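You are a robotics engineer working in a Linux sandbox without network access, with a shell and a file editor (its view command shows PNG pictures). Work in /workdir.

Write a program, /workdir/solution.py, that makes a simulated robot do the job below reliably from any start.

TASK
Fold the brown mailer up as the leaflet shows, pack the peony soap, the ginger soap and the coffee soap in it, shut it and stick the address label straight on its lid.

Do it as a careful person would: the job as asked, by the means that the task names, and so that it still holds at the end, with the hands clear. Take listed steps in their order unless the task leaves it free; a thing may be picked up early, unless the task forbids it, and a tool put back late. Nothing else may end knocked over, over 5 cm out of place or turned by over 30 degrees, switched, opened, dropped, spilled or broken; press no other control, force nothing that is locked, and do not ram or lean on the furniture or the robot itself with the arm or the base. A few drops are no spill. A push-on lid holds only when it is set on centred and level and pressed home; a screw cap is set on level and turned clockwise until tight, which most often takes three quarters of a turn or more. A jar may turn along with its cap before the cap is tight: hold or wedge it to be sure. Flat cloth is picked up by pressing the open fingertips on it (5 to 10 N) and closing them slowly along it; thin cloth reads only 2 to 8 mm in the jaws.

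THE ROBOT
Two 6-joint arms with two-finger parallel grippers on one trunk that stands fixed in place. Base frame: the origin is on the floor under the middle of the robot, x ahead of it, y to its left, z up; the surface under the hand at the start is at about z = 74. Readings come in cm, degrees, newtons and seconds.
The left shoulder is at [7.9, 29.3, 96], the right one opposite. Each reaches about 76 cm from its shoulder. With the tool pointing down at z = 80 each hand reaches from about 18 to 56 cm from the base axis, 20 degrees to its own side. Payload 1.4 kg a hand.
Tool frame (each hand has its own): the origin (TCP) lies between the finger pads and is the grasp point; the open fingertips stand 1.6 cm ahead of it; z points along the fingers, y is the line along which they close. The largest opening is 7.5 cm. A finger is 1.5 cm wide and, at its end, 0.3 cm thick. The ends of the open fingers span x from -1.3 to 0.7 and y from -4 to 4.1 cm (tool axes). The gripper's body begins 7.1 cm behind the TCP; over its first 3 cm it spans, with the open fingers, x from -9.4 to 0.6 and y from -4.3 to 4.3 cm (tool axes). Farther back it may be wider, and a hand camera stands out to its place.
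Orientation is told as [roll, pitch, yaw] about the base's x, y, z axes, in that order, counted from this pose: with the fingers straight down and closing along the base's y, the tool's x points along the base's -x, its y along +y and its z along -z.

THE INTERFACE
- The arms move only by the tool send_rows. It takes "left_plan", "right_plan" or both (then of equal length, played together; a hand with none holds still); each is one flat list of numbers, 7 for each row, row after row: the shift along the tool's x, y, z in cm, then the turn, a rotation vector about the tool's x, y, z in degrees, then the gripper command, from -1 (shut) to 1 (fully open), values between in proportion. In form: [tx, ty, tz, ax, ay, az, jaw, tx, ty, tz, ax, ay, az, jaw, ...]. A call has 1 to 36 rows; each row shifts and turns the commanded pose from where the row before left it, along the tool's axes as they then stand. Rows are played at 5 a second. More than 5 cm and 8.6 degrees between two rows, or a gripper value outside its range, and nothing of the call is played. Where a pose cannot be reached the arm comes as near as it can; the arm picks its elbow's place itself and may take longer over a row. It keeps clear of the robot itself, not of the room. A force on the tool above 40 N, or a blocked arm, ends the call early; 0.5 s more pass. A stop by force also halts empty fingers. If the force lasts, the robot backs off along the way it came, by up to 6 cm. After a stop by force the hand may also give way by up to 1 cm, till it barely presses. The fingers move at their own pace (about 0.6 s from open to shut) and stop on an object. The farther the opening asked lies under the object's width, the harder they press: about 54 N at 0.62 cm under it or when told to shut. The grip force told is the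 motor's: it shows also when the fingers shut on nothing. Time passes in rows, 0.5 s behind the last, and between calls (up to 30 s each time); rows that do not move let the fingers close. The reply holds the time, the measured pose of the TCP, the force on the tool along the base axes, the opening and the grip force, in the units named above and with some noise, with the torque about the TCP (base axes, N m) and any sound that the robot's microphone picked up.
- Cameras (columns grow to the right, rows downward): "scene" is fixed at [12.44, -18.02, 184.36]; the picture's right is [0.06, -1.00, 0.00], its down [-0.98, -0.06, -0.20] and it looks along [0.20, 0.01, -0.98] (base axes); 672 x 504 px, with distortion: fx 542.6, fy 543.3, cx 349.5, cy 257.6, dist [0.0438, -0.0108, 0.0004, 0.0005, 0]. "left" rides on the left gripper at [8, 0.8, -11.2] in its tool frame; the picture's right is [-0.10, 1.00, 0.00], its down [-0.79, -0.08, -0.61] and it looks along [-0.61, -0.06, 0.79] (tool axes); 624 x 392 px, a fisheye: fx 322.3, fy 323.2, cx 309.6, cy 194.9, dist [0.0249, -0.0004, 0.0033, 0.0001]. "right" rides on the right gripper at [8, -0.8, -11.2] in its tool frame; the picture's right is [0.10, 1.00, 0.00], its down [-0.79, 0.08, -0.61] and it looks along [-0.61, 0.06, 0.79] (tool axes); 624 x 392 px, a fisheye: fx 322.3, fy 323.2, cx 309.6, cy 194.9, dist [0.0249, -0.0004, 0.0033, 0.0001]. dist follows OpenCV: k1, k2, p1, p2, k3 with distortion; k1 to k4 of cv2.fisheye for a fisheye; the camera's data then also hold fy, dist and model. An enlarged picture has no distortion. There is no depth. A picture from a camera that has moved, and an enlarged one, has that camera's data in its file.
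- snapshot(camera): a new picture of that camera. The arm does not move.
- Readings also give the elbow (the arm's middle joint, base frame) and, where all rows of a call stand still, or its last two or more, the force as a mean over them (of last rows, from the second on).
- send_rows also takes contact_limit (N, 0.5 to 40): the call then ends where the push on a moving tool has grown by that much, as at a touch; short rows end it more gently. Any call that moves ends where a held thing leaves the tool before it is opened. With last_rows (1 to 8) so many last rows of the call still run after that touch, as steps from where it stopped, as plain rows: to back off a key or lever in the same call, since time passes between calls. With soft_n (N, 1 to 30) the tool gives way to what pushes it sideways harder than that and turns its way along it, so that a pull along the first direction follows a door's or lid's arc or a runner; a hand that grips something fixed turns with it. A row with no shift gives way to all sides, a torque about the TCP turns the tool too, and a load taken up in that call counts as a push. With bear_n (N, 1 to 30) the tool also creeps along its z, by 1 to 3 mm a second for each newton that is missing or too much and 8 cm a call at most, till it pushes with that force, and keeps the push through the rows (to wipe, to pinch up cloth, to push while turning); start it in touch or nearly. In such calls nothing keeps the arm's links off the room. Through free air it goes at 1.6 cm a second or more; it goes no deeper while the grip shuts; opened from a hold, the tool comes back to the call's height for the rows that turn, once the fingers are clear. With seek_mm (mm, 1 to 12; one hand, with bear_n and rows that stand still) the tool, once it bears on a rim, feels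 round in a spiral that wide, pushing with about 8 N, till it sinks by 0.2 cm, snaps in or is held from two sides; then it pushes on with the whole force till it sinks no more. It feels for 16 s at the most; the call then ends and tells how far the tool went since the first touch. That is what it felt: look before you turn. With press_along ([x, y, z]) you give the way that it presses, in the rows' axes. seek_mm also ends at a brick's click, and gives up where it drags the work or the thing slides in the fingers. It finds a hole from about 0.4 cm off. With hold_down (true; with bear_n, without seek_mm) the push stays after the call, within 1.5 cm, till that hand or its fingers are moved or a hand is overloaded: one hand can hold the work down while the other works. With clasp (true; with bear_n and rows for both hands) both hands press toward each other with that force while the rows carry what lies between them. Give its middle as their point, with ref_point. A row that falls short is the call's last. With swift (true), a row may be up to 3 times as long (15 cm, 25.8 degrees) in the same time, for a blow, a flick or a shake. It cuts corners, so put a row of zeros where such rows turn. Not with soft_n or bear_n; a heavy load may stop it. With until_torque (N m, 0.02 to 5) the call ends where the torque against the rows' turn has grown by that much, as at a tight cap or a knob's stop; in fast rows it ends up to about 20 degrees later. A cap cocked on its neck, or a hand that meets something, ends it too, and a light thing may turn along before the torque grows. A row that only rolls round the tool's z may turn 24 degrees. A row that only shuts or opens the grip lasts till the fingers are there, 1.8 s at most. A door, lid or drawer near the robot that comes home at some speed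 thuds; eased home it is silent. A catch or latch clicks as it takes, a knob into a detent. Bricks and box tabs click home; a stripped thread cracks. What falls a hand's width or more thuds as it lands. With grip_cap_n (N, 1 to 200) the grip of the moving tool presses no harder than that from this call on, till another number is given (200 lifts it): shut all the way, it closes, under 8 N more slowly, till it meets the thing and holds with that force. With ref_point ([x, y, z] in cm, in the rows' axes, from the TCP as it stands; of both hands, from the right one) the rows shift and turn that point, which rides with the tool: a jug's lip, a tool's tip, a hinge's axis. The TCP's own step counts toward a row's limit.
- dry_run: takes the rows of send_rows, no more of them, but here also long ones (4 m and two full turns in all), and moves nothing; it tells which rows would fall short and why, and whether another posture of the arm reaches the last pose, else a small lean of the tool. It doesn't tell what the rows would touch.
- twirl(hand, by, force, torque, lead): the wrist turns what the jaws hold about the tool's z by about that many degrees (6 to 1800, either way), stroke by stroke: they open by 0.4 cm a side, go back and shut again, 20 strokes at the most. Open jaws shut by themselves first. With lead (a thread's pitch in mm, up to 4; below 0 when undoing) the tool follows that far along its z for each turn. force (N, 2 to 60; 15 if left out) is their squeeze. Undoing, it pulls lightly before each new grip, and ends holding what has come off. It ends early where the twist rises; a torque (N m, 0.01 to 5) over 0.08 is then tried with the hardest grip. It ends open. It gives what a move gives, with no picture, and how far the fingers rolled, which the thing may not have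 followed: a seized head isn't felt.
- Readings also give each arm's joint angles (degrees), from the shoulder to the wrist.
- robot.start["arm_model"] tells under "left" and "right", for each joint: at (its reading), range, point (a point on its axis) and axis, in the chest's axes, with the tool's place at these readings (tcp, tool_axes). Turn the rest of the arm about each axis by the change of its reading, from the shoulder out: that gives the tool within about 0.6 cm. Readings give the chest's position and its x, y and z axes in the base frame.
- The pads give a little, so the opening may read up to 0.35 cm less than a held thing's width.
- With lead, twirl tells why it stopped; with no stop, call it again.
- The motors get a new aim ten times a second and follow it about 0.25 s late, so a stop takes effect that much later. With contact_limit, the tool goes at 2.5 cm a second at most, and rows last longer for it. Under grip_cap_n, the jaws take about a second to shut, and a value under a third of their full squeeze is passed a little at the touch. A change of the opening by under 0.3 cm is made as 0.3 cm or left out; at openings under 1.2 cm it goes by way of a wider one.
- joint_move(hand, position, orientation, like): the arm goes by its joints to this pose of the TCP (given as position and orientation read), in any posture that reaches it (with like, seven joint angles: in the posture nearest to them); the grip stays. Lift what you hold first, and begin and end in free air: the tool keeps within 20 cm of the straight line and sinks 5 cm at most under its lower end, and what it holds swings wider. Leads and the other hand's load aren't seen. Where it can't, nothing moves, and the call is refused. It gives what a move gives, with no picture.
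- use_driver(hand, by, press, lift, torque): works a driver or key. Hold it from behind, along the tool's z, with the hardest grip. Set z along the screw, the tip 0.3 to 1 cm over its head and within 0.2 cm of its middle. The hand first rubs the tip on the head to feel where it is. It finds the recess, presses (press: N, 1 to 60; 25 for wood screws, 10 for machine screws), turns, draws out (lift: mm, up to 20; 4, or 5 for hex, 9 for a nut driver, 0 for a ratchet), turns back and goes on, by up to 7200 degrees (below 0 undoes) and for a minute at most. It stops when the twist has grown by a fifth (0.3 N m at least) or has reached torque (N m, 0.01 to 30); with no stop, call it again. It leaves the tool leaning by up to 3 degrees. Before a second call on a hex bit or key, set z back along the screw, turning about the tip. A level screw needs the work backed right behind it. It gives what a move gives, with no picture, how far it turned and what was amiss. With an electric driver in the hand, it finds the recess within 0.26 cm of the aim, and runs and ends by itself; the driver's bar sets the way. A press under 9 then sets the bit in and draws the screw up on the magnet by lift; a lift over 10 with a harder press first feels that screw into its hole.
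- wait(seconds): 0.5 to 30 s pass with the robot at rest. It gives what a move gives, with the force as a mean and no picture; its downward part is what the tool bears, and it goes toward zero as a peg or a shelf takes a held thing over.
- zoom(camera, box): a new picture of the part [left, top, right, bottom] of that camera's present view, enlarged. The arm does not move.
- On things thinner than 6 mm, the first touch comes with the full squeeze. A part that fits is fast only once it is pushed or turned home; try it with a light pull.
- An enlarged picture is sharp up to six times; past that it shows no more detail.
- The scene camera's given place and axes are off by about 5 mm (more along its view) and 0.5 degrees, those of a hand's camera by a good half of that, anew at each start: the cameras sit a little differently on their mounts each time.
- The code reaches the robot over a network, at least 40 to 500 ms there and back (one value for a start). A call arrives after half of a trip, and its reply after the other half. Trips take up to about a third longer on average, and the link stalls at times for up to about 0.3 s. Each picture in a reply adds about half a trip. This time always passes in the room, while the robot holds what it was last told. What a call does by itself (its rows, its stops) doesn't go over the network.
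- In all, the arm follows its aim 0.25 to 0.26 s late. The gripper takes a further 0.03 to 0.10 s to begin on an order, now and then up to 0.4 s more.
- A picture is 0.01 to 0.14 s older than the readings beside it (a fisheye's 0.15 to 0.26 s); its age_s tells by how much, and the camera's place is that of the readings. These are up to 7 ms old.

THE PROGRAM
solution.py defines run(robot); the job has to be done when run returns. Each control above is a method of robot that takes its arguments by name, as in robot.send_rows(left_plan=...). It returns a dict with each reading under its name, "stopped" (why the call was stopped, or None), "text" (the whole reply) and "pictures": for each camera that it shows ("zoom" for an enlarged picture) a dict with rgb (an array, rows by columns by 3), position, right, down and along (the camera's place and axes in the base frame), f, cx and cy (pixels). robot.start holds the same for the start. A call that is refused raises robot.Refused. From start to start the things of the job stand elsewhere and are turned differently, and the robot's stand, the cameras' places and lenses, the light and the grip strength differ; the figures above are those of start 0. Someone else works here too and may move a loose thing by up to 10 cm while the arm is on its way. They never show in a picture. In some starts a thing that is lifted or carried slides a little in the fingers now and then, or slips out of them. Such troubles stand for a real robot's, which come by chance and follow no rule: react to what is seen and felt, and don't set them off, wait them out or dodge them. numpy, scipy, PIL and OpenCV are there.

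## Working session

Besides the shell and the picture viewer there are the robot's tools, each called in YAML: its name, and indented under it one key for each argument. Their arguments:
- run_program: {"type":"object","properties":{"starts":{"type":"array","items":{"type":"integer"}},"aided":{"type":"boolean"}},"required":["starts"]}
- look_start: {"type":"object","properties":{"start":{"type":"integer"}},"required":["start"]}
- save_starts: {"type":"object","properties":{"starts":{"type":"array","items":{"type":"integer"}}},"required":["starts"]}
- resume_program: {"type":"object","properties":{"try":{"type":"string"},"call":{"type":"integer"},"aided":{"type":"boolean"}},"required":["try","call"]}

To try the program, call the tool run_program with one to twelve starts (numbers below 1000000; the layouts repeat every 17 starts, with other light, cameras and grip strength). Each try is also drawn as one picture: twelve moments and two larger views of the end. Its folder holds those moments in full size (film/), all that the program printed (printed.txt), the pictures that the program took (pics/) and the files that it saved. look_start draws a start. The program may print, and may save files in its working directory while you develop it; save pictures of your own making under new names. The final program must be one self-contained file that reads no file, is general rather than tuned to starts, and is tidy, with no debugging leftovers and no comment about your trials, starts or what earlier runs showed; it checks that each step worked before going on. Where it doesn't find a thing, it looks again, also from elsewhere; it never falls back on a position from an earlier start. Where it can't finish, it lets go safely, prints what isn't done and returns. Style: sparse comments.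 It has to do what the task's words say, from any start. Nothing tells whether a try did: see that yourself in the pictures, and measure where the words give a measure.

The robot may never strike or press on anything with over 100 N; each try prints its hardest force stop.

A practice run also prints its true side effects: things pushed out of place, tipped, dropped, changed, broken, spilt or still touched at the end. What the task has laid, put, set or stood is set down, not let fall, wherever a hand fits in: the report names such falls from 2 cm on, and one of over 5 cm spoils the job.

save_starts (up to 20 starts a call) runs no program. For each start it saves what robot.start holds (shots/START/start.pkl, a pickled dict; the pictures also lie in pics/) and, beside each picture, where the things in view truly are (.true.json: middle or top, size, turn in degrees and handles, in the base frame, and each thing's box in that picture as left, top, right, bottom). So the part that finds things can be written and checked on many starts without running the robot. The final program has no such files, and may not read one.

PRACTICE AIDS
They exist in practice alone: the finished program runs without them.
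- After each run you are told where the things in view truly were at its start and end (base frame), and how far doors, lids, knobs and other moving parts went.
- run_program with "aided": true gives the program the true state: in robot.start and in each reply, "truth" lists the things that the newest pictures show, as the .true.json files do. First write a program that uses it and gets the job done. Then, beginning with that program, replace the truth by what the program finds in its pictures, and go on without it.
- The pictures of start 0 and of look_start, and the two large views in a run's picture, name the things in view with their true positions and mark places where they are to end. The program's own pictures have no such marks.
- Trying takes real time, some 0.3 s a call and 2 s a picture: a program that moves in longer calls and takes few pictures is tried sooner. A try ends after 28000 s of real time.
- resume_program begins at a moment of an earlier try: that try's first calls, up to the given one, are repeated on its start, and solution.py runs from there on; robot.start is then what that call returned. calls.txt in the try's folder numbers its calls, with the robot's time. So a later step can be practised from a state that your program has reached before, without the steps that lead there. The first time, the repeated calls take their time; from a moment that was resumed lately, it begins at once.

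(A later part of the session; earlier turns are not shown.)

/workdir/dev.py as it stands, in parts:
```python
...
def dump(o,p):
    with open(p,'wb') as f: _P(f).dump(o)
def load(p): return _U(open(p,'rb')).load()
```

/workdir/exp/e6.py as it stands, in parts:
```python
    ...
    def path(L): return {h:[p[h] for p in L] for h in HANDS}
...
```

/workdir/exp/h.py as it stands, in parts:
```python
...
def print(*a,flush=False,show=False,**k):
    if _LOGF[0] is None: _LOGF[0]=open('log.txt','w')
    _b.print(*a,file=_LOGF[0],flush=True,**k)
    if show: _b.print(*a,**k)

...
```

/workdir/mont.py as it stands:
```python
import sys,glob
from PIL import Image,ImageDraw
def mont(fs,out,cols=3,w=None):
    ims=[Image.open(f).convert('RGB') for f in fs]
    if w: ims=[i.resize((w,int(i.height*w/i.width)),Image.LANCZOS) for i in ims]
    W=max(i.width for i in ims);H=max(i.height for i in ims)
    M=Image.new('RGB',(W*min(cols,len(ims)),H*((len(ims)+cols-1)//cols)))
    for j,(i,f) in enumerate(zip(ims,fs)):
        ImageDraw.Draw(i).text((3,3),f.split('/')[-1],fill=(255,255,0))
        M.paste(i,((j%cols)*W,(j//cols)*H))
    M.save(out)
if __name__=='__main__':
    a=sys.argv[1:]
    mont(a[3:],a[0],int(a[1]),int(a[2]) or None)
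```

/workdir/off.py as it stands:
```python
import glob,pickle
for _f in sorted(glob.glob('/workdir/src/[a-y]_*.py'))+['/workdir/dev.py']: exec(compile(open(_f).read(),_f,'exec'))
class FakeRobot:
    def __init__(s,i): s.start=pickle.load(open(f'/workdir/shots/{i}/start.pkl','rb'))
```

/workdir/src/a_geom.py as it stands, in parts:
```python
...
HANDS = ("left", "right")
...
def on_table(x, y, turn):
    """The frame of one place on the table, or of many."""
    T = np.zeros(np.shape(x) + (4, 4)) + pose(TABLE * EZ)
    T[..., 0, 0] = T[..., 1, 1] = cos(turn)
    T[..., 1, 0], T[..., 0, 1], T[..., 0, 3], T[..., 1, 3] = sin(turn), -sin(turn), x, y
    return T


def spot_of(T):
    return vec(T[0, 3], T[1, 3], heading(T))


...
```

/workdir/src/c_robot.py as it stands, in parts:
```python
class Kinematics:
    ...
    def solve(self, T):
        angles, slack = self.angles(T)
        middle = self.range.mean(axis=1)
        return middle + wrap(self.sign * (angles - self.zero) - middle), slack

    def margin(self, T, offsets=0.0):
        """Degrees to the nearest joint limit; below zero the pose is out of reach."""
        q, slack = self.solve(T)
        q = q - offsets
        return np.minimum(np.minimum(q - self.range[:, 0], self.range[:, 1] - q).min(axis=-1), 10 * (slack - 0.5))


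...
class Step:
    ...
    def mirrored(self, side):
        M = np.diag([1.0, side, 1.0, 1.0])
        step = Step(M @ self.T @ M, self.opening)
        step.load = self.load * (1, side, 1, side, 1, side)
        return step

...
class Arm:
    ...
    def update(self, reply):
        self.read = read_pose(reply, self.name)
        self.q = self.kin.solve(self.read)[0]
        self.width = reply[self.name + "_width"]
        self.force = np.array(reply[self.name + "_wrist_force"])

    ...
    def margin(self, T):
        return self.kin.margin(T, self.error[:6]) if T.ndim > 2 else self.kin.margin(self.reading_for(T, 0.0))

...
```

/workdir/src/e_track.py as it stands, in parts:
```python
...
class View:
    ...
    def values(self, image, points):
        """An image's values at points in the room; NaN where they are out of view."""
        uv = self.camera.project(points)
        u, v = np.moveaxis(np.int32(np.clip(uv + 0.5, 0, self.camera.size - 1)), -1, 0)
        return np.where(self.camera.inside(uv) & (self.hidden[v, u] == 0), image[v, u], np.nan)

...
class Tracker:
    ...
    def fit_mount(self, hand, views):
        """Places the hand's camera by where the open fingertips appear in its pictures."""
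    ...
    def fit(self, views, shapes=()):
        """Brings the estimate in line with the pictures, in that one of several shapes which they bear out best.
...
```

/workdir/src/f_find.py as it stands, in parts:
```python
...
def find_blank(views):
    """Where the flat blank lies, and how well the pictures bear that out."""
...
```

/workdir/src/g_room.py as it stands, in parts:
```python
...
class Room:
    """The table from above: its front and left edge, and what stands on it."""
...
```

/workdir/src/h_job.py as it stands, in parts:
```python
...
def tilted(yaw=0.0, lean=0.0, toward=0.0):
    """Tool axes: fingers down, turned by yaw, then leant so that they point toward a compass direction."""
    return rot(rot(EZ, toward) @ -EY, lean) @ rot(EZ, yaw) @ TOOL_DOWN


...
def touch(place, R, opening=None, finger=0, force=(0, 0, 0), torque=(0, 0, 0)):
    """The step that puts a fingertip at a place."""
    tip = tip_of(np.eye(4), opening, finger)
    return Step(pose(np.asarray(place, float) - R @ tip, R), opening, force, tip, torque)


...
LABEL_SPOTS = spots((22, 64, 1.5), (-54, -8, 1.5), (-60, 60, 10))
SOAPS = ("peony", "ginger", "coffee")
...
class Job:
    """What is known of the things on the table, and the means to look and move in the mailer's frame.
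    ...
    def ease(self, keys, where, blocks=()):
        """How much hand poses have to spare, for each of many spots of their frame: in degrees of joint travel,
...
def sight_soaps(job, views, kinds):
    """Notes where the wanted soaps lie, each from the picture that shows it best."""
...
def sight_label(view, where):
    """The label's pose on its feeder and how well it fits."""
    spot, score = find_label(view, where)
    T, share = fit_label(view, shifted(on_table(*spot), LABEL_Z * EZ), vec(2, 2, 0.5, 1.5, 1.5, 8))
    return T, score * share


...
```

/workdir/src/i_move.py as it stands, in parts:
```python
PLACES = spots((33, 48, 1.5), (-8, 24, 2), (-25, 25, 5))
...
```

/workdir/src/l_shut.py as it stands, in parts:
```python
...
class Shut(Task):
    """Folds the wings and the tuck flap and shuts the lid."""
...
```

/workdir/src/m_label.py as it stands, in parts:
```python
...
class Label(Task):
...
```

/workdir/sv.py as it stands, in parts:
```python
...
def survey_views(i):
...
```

View /tmp/m.png

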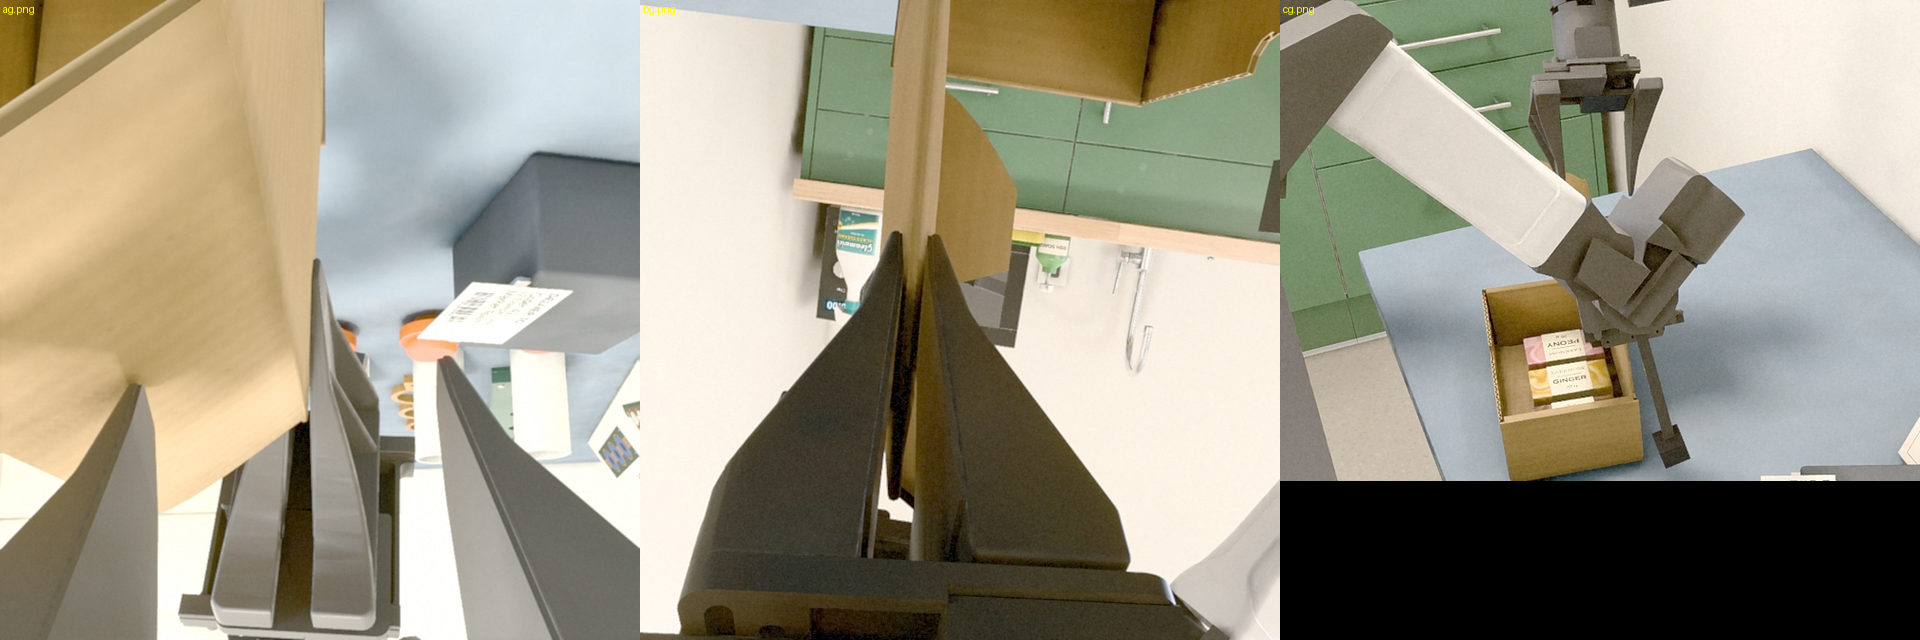

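```bash
cd /workdir && cat sv.py | head -50; ls *.pkl jobs* 2>/dev/null; cat > /tmp/t.py <<'E'
import sys;sys.path.insert(0,'/workdir')
from off import *
d=load('/workdir/runs/077_start1/ck_307.pkl')[0]
J=Job.__new__(Job);J.__dict__.update(d)
print(J.arms['right'].kin.range)
W=np.array([[37.5,0.5,-10],[39,0,0],[36,4,0],[42,2,5],[45,0,0],[39,-3,10],[39,6,-10]])
for yaw,lean,z in((90,30,14),(90,45,14),(90,62,14),(90,15,14),(-90,62,11),(-90,70,13),(-90,78,14)):
    s=touch((5.6,7.5,z),tilted(yaw,lean,-90),0.6)
    print(yaw,lean,z,np.array([J.arms['right'].margin(on_table(*w)@s.mirrored(-1).T) for w in W]).round(),J.ease([('right',s)],W).round(),J.arms['right'].kin.solve(on_table(*W[1])@s.mirrored(-1).T)[0].round())
E
python3 /tmp/t.py
```

```text
exec(open('/workdir/maps.py').read().split("if __name__")[0])
def survey_views(i):
    d=pickle.load(open(f'/workdir/runs/073_start{i}/survey.pkl','rb'))
    class R: start=d['start']
    J=Job(R);V=[]
    for k in range(3):
        for h in HANDS:
            rep,aim=d[k,h];a=J.arms[h];a.aim=aim;a.read=Camera(rep['pictures'][h]).T@inv(a.eye);a.q=a.kin.solve(a.read)[0]
        for h in HANDS:
            rep,aim=d[k,h];v=View(h,rep['pictures'][h],J.arms);V.append(v)
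            if v.hidden is None: v.mask_robot(J.arms,45)
    return J,V
lag.pkl
pnp.pkl
[[-148.  173.]
 [ -88.  118.]
 [   2.  175.]
 [ -88.   88.]
 [   2.  178.]
 [-118.  118.]]
90 30 14 [ -3.  10.   3.  14.  12.  23. -10.] [ -2.  11.   3.  14.  13.  14. -10.] [ 14.  31.  96.  45.  61. 106.]
90 45 14 [ -2.  13.   4.  17.  15.  25. -12.] [ -2.  13.   4.  14.  14.  14. -11.] [  9.  33. 102.  35.  46. 103.]
90 62 14 [ -8.  12.  -0.  18.  14.  24. -20.] [ -7.  13.   0.  14.  14.  14. -19.] [  6.  39. 107.  23.  29. 103.]
90 15 14 [ -6.   7.  -0.  11.   9.  18. -12.] [ -5.   7.  -0.  11.   9.  14. -12.] [ 19.  32.  88.  56.  76. 110.]
-90 62 11 [34. 28. 31. 27. 27. 25. 39.] [14.  2. 14.  4.  0. -2. 14.] [ 13.  31. 106.  20.  30. -65.]
-90 70 13 [27. 20. 23. 19. 19. 18. 33.] [14. -0. 14.  3. -0. -3. 14.] [ 10.  30. 109.  15.  22. -62.]
-90 78 14 [20. 12. 17. 11. 12.  8. 27.] [14. -2. 14.  2. -6. -7. 14.] [  8.  31. 113.   2.  15. -55.]
```

```bash
cd /workdir && ls *.py; cat maps.py | head -40; cat dry.py | head -60; cat src/g_room.py
```

```text
ana1.py
ana10.py
ana11.py
ana12.py
ana13.py
ana2.py
ana3.py
ana4.py
ana5.py
ana6.py
ana7.py
ana8.py
ana9.py
dev.py
dry.py
ed.py
lg.py
lg2.py
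maps.py
mont.py
off.py
rect0.py
relook.py
solution.py
sv.py
t1.py
t10.py
t2.py
t3.py
t4.py
t5.py
t6.py
t7.py
t8.py
t9.py
tab.py
tq.py
exec(open('/workdir/off.py').read())
import json
EDGE={0:19.6,1:25.8,2:24.5,3:29.5,4:30,5:22.5,6:29,7:25.3,8:30.5,9:20,10:25.5,11:24.5,12:20,13:31,14:34,15:24.5,16:20.7}
def things(i):
    out={}
    for f in sorted(glob.glob(f'/workdir/shots/{i}/pics/*.true.json')):
        d=json.load(open(f))
        for t in d['things']: out[t['name']+('' if 'soap' in t['name'] or 'label' in t['name'] or 'mailer' in t['name'] else str(t['centre']))]=t
    return out
if __name__=='__main__':
  ims=[];k=3
  for i in range(17):
    im=np.full((80*k,130*k,3),255,np.uint8);px=lambda P:np.int32(np.c_[(60-P[:,1])*k,(90-P[:,0])*k])
    for x in range(10,90,10): cv2.polylines(im,[px(np.array([[x,60],[x,-70]]))],0,(225,225,225))
    for y in range(-70,60,10): cv2.polylines(im,[px(np.array([[10,y],[90,y]]))],0,(225,225,225) if y else (170,170,170))
    cv2.polylines(im,[px(np.array([[EDGE[i],60],[EDGE[i],-70]]))],0,(255,0,0),2)
    T=things(i)
    for n,t in T.items():
        if n=='brown mailer':
            B=on_table(*t['centre'][:2],t['yaw']+90)
            for p in PANELS.values(): cv2.polylines(im,[px(apply(B,[(x,y,0) for x,y in p[3]]))],1,(30,90,160))
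        elif 'mailer' not in n:
            B=on_table(*t['centre'][:2],t['yaw']);a,b=t['size'][0]/2,t['size'][1]/2
            cv2.polylines(im,[px(apply(B,[(a,b,0),(-a,b,0),(-a,-b,0),(a,-b,0)]))],1,(200,0,200) if 'soap' in n else (0,150,0) if 'label' in n else (0,0,0))
    cv2.putText(im,str(i),(4,18),0,.6,(0,0,0),2);cv2.rectangle(im,(0,0),(130*k-1,80*k-1),0);ims.append(im)
  ims+=[ims[0]*0]*3
  cv2.imwrite('pics/maps.png',np.vstack([np.hstack(ims[r*4:r*4+4]) for r in range(5)]))
# offline dry run: python3 dry.py exp/x.py checkpoint ; checks reach and clearance of every move
import sys
exec(open('/workdir/off.py').read());exec(open('/workdir/exp/h.py').read())
from scipy.spatial import ConvexHull
PTS={}
for n,p in PANELS.items():
    o=np.array(p[3]);g=np.mgrid[o[:,0].min():o[:,0].max()+.01:.5,o[:,1].min():o[:,1].max()+.01:.5].reshape(2,-1).T
    g=g[[cv2.pointPolygonTest(np.float32(o),tuple(x),False)>=0 for x in g]]
    e=np.vstack([np.linspace(a,b,int(norm(b-a)/.25)+2) for a,b in zip(o,np.roll(o,-1,0))])
    g=np.vstack([g,e]);PTS[n]=np.c_[g,np.full(len(g),CARD/2)]
PN=['tipA','rootA','tipB','rootB','body','wrist','stick','cam']
def clearance(T,w,hand,angles,skip=()):
    F=fold(angles);out={}
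    for pn,part in zip(PN,hand_parts(hand,max(w,0))):
        eq=ConvexHull(part).equations
        out['table',pn]=apply(T,part)[:,2].min()
        for n in NAMES:
            if n in skip: continue
            P=apply(inv(T)@F[n],PTS[n]);out[n,pn]=(P@eq[:,:3].T+eq[:,3]).max(1).min()-CARD/2
    return out
def draw(items,angles,path,k=9):
    ims=[];F=fold(angles)
    for V in (np.array([[0,-1,0],[-1,0,0]]),np.array([[0,-1,0],[0,0,-1]]),np.array([[1,0,0],[0,0,-1]])):
        im=np.full((46*k,56*k,3),255,np.uint8);c=vec(28,26 if V[1,0] else 40);px=lambda P:np.int32((P@V.T+c)*k)
        for n in NAMES: cv2.polylines(im,[px(apply(F[n],[(x,y,CARD/2) for x,y in PANELS[n][3]]))],1,(30,90,160))
        for (T,w,h),col in zip(items,[(200,0,0),(0,140,0),(0,0,200),(0,0,0)]*3):
            for p in hand_parts(h,w): cv2.polylines(im,[cv2.convexHull(px(apply(T,p)))],1,col)
        ims.append(im)
    cv2.imwrite(path,np.hstack(ims))
DIRS=unit(np.random.RandomState(0).randn(3000,3))
def hand_gap(P):
    hi=np.array([(p@DIRS.T).max(0) for p in P[0]]);lo=np.array([(p@DIRS.T).min(0) for p in P[1]])
    return (lo[None]-hi[:,None]).max(2).min()
def dry_play(s,steps,**o):
    J=JOB[0];line=[];s.sounds+=' click click'
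    for h,st in steps.items():
        a=s[h];rows=a.rows(st);m=min(a.margin(x.T) for x in st);worst={}
        for x in st[::max(1,len(st)//8)]+st[-1:]:
            for k,v in clearance(inv(J.place)@x.T,x.opening,h,J.angles).items():
                if v<(1.0 if not k[1].startswith('tip') else -.1) and not (k[0]=='table' and v>.3): worst[k]=min(v,worst.get(k,9))
        a.aim,a.step,a.want,a.way=rows[-1];a.read=a.reading_for(a.step.T,0.);a.q=a.kin.solve(a.read)[0];a.width=max(a.step.opening,0)
        line.append(f"{h[0]} n{len(st)} m{m:.0f}"+('!!' if m<3 else '')+' '+' '.join(f'{short(k[0]) if k[0]!="table" else "TAB"}/{k[1]}:{v:.1f}' for k,v in sorted(worst.items(),key=lambda kv:kv[1])[:5]))
    P=[np.vstack([apply(s[h].goal,p) for p in hand_parts(h,s[h].width)]) for h in HANDS]
    d=hand_gap([[apply(s[h].goal,p) for p in hand_parts(h,s[h].width)] for h in HANDS])
    print('   ',' | '.join(line),f'hands {d:.1f}' if d<5 else '');return True
JOB=[None];DRY=True
if __name__=='__main__':
    Arms.play=dry_play;Arms.settle=lambda *a,**k:None;Arms.wait=lambda *a:None;Job.look=lambda *a,**k:[]
    def _m(J,hand,name,angles,*a):
        J.angles[own(hand,name)]=v={'left inner':25,'front':28,'left back ear':23}[name] if max(angles)<50 else 91;return v
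    def _l(J,*a,shapes=(),**k):
        if len(shapes)>1 and 'front' in shapes[0]: J.angles.update(shapes[22])
        return []
    Job.look=_l
    Job.measure=_m
    def begin(r):
        J=Job.__new__(Job);J.__dict__.update(load('/workdir/runs/'+sys.argv[2]));JOB[0]=J
        for a in J.arms.arm.values():
            if a.trim.ndim==1: a.trim=np.zeros((2,6));a.step=Step(a.__dict__.pop('goal'),a.jaw)
        class R:


class Block:
    """An upright box on the table, given by its extent in a frame."""

    def __init__(self, frame, x, y, height):
        self.back, self.low, self.high = inv(frame), vec(x[0], y[0], -9), vec(x[1], y[1], height)

    def distance(self, points):
        local = apply(self.back, points)
        out = np.maximum(self.low - local, local - self.high)
        return norm(np.maximum(out, 0)) + np.minimum(out.max(axis=-1), 0)


def soap_block(spot):
    return Block(on_table(*spot), *[(-x / 2, x / 2) for x in SOAP[:2]], SOAP[2])


def feeder_block(label):
    return Block(on_table(*spot_of(label)), (-3.0, 11.4), (-6.0, 6.0), LABEL_Z + 0.2)


def box_blocks(place, open_lid=True):
    walls = Block(place, (-HALF_X - 0.3, HALF_X + 0.3), (-HALF_Y - 0.2, HALF_Y + 0.2), 7.1)
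    return [walls, Block(place, (HALF_X - 0.6, HALF_X + 1.2), (-WING_END, WING_END), 25)][:1 + open_lid]


class Room:
    """The table from above: its front and left edge, and what stands on it."""

    CORNER = vec(0, -70)

    def __init__(self, views, place, soaps, label):
        cells = laid_at(np.zeros(3), spots((0, 99, 1), (-70, 69, 1), (0, 0, 1))).reshape(100, 140, 3)
        votes = np.nan_to_num([view.values(view.foreign, cells) for view in views])
        bare = ndimage.binary_opening(votes.min(axis=0) < -0.5, iterations=2)
        known = [soap_block(spot).distance(cells) < 4 for spot in soaps] + [feeder_block(label).distance(cells) < 3]
        known.append(depth_in(apply(inv(place), cells)[..., None, :2]).max(axis=-1) > -2.5)
        parts = ndimage.label(bare | np.any(known, axis=0))[0]
        free = parts == np.bincount(parts[parts > 0]).argmax()
        bare &= free & (votes.sum(axis=0) < -0.3)
        self.front = np.percentile(np.argmax(bare, axis=0)[bare.any(axis=0)], 25) - 0.5
        self.left = 69.5 - np.percentile(np.argmax(bare[:, ::-1], axis=1)[bare.any(axis=1)], 30)
        free |= (cells[..., 0] < self.front + 2.5) | (cells[..., 1] > self.left - 2.5)
        self.open = ndimage.distance_transform_edt(ndimage.binary_closing(np.pad(free, 4, "edge"), iterations=2)[4:-4, 4:-4]) - 0.5
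        self.feeder = feeder_block(label)

    def inset(self, points):
        """How far points lie inside the table's edges."""
        return np.minimum(points[..., 0] - self.front, self.left - points[..., 1])

    def clearance(self, points, blocks=()):
        """The least distance of each set of points from all that stands on the table."""
        i, j = np.moveaxis(np.int32(np.clip(points[..., :2] - self.CORNER + 0.5, 0, np.subtract(self.open.shape, 1))), -1, 0)
        least = np.maximum(self.open[i, j], points[..., 2] - TABLE - 16).min(axis=-1)
        for block in (self.feeder, *blocks):
            low = (points[..., 2] < TABLE + block.high[2] + 3).reshape(-1, points.shape[-2]).any(axis=0)
            least = np.minimum(least, block.distance(points[..., low, :]).min(axis=-1, initial=9))
        return np.minimum(least, points[..., 0].min(axis=-1) - 14)
```

```bash
cd /workdir && cat > mkjobs.py <<'E'
exec(open('/workdir/sv.py').read())
jobs={}
for i in range(17):
    job,views=survey_views(i)
    spot,score=find_blank(views);job.track.place=on_table(*spot)
    for hand in HANDS: job.track.fit_mount(hand,[v for v in views if v.source==hand])
    job.track.fit(views);sight_soaps(job,views[::2],SOAPS)
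    job.label,fit=max([sight_label(v,LABEL_SPOTS) for v in views[1::2]],key=lambda l:l[1])
    job.room=Room(views,job.place,job.soaps.values(),job.label);job.robot=job.arms.robot=None;job.arms.reply={}
    jobs[i]=job;print(i,spot_of(job.place).round(),len(job.soaps),spot_of(job.label).round(),job.room.front,job.room.left,flush=True)
dump(jobs,'/workdir/jobs.pkl')
E
time python3 mkjobs.py; cat > /tmp/t.py <<'E'
import sys;sys.path.insert(0,'/workdir')
from off import *
jobs=load('/workdir/jobs.pkl')
for i,J in jobs.items():
    base=np.minimum(Shut().ease(J,PLACES)[0],Label().ease(J,PLACES)[0]);out=[base]
    for yaw,lean,y,z in((-90,62,8,10.5),(90,40,7,14)):
        out.append(np.minimum(base,J.ease([('right',touch((5.6,y,z),tilted(yaw,lean,-90),0.6))],PLACES)))
    print(i,[(e.max().round(),int((e>7).sum()),PLACES[e.argmax()].tolist()) for e in out])
E
python3 /tmp/t.py | sed 's/np.float64//g'
```

```text
0 [ 44.  -3. -31.] 3 [ 27. -42. -15.] 18.5 32.5
1 [46. -0.  0.] 3 [ 48. -31. -24.] 24.5 37.5
2 [  51.   21. -112.] 3 [ 38. -21.  -0.] 24.5 51.5
3 [ 42.   8. -13.] 3 [ 38. -25.  -8.] 29.5 46.5
4 [42.  8. 19.] 3 [ 54. -25.   1.] 29.5 46.5
5 [ 31.  12. -10.] 3 [ 30. -22.  -5.] 19.5 51.5
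6 [ 44.   2. -11.] 3 [ 43. -31.  -4.] 29.5 41.5
7 [41.  1.  4.] 3 [ 33. -31. -16.] 24.5 42.5
8 [38.  6. -9.] 3 [ 43. -26. -20.] 29.5 46.5Traceback (most recent call last):
  File "/workdir/mkjobs.py", line 4, in <module>
    job,views=survey_views(i)
              ~~~~~~~~~~~~^^^
  File "<string>", line 3, in survey_views
FileNotFoundError: [Errno 2] No such file or directory: '/workdir/runs/073_start9/survey.pkl'

real	0m41.663s
user	0m49.644s
sys	0m0.791s
Traceback (most recent call last):
  File "/tmp/t.py", line 3, in <module>
    jobs=load('/workdir/jobs.pkl')
  File "/workdir/dev.py", line 32, in load
    def load(p): return _U(open(p,'rb')).load()
                           ~~~~^^^^^^^^
FileNotFoundError: [Errno 2] No such file or directory: '/workdir/jobs.pkl'
```

```bash
cd /workdir && ls -d runs/073*; sed -i 's/^for i in range(17):/for i in sorted(int(f.split("start")[1]) for f in glob.glob("runs\/073_start*")):/' mkjobs.py; python3 mkjobs.py | tail -4;python3 /tmp/t.py | sed 's/np.float64//g'
```

```text
runs/073_start0
runs/073_start1
runs/073_start2
runs/073_start3
runs/073_start4
runs/073_start5
runs/073_start6
runs/073_start7
runs/073_start8
5 [ 31.  12. -10.] 3 [ 30. -22.  -5.] 19.5 51.5
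6 [ 44.   2. -11.] 3 [ 43. -31.  -4.] 29.5 41.5
7 [41.  1.  4.] 3 [ 33. -31. -16.] 24.5 42.5
8 [38.  6. -9.] 3 [ 43. -26. -20.] 29.5 46.5
0 [((14.0), 82, [36.0, -6.0, -10.0]), ((14.0), 79, [36.0, -6.0, -10.0]), ((14.0), 69, [36.0, -6.0, -10.0])]
1 [((12.0), 26, [37.5, -2.0, 5.0]), ((9.0), 11, [37.5, 0.0, -5.0]), ((12.0), 12, [37.5, -2.0, 5.0])]
2 [((8.0), 1, [37.5, 8.0, 0.0]), ((-0.0), 0, [36.0, 12.0, 0.0]), ((5.0), 0, [36.0, 6.0, 5.0])]
3 [((10.0), 6, [39.0, 4.0, 0.0]), ((4.0), 0, [37.5, 10.0, 0.0]), ((7.0), 1, [37.5, 2.0, 0.0])]
4 [((9.0), 2, [39.0, 4.0, 0.0]), ((9.0), 2, [39.0, 4.0, 0.0]), ((8.0), 2, [39.0, 4.0, 0.0])]
5 [((6.0), 0, [39.0, 6.0, -5.0]), ((5.0), 0, [40.5, 6.0, -5.0]), ((4.0), 0, [39.0, 6.0, 0.0])]
6 [((14.0), 25, [39.0, 0.0, -5.0]), ((8.0), 1, [37.5, 6.0, 0.0]), ((14.0), 18, [39.0, 0.0, 0.0])]
7 [((14.0), 46, [40.5, 0.0, -5.0]), ((10.0), 7, [39.0, 4.0, -5.0]), ((13.0), 21, [39.0, 0.0, 0.0])]
8 [((10.0), 10, [39.0, 2.0, 0.0]), ((4.0), 0, [37.5, 8.0, 0.0]), ((9.0), 3, [39.0, 2.0, 0.0])]
```

```bash
cd /workdir/runs/081_start1; ls pics | grep png | tail -12; sed -n '336,352p' calls.txt; python3 ../../mont.py /tmp/m.png 3 620 $(ls pics/*.png | tail -7 | head -6) film/08_687s.png film/09_687s.png film/11_718s.png
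```

```text
324_left.png
326_left.png
327_right.png
380_left.png
381_right.png
384_left.png
386_left.png
394_right.png
409_left.png
410_right.png
336 669.5 s send_rows
337 673.5 s send_rows
338 673.6 s snapshot
339 675.2 s send_rows
340 675.3 s snapshot
341 677.1 s send_rows
342 678.1 s send_rows
343 680.3 s send_rows
344 681.5 s send_rows
345 684.2 s send_rows
346 687.4 s send_rows
347 687.5 s snapshot
348 689.2 s send_rows
349 690.2 s send_rows
350 691.2 s send_rows
351 693.8 s send_rows
352 694.5 s joint_move
```

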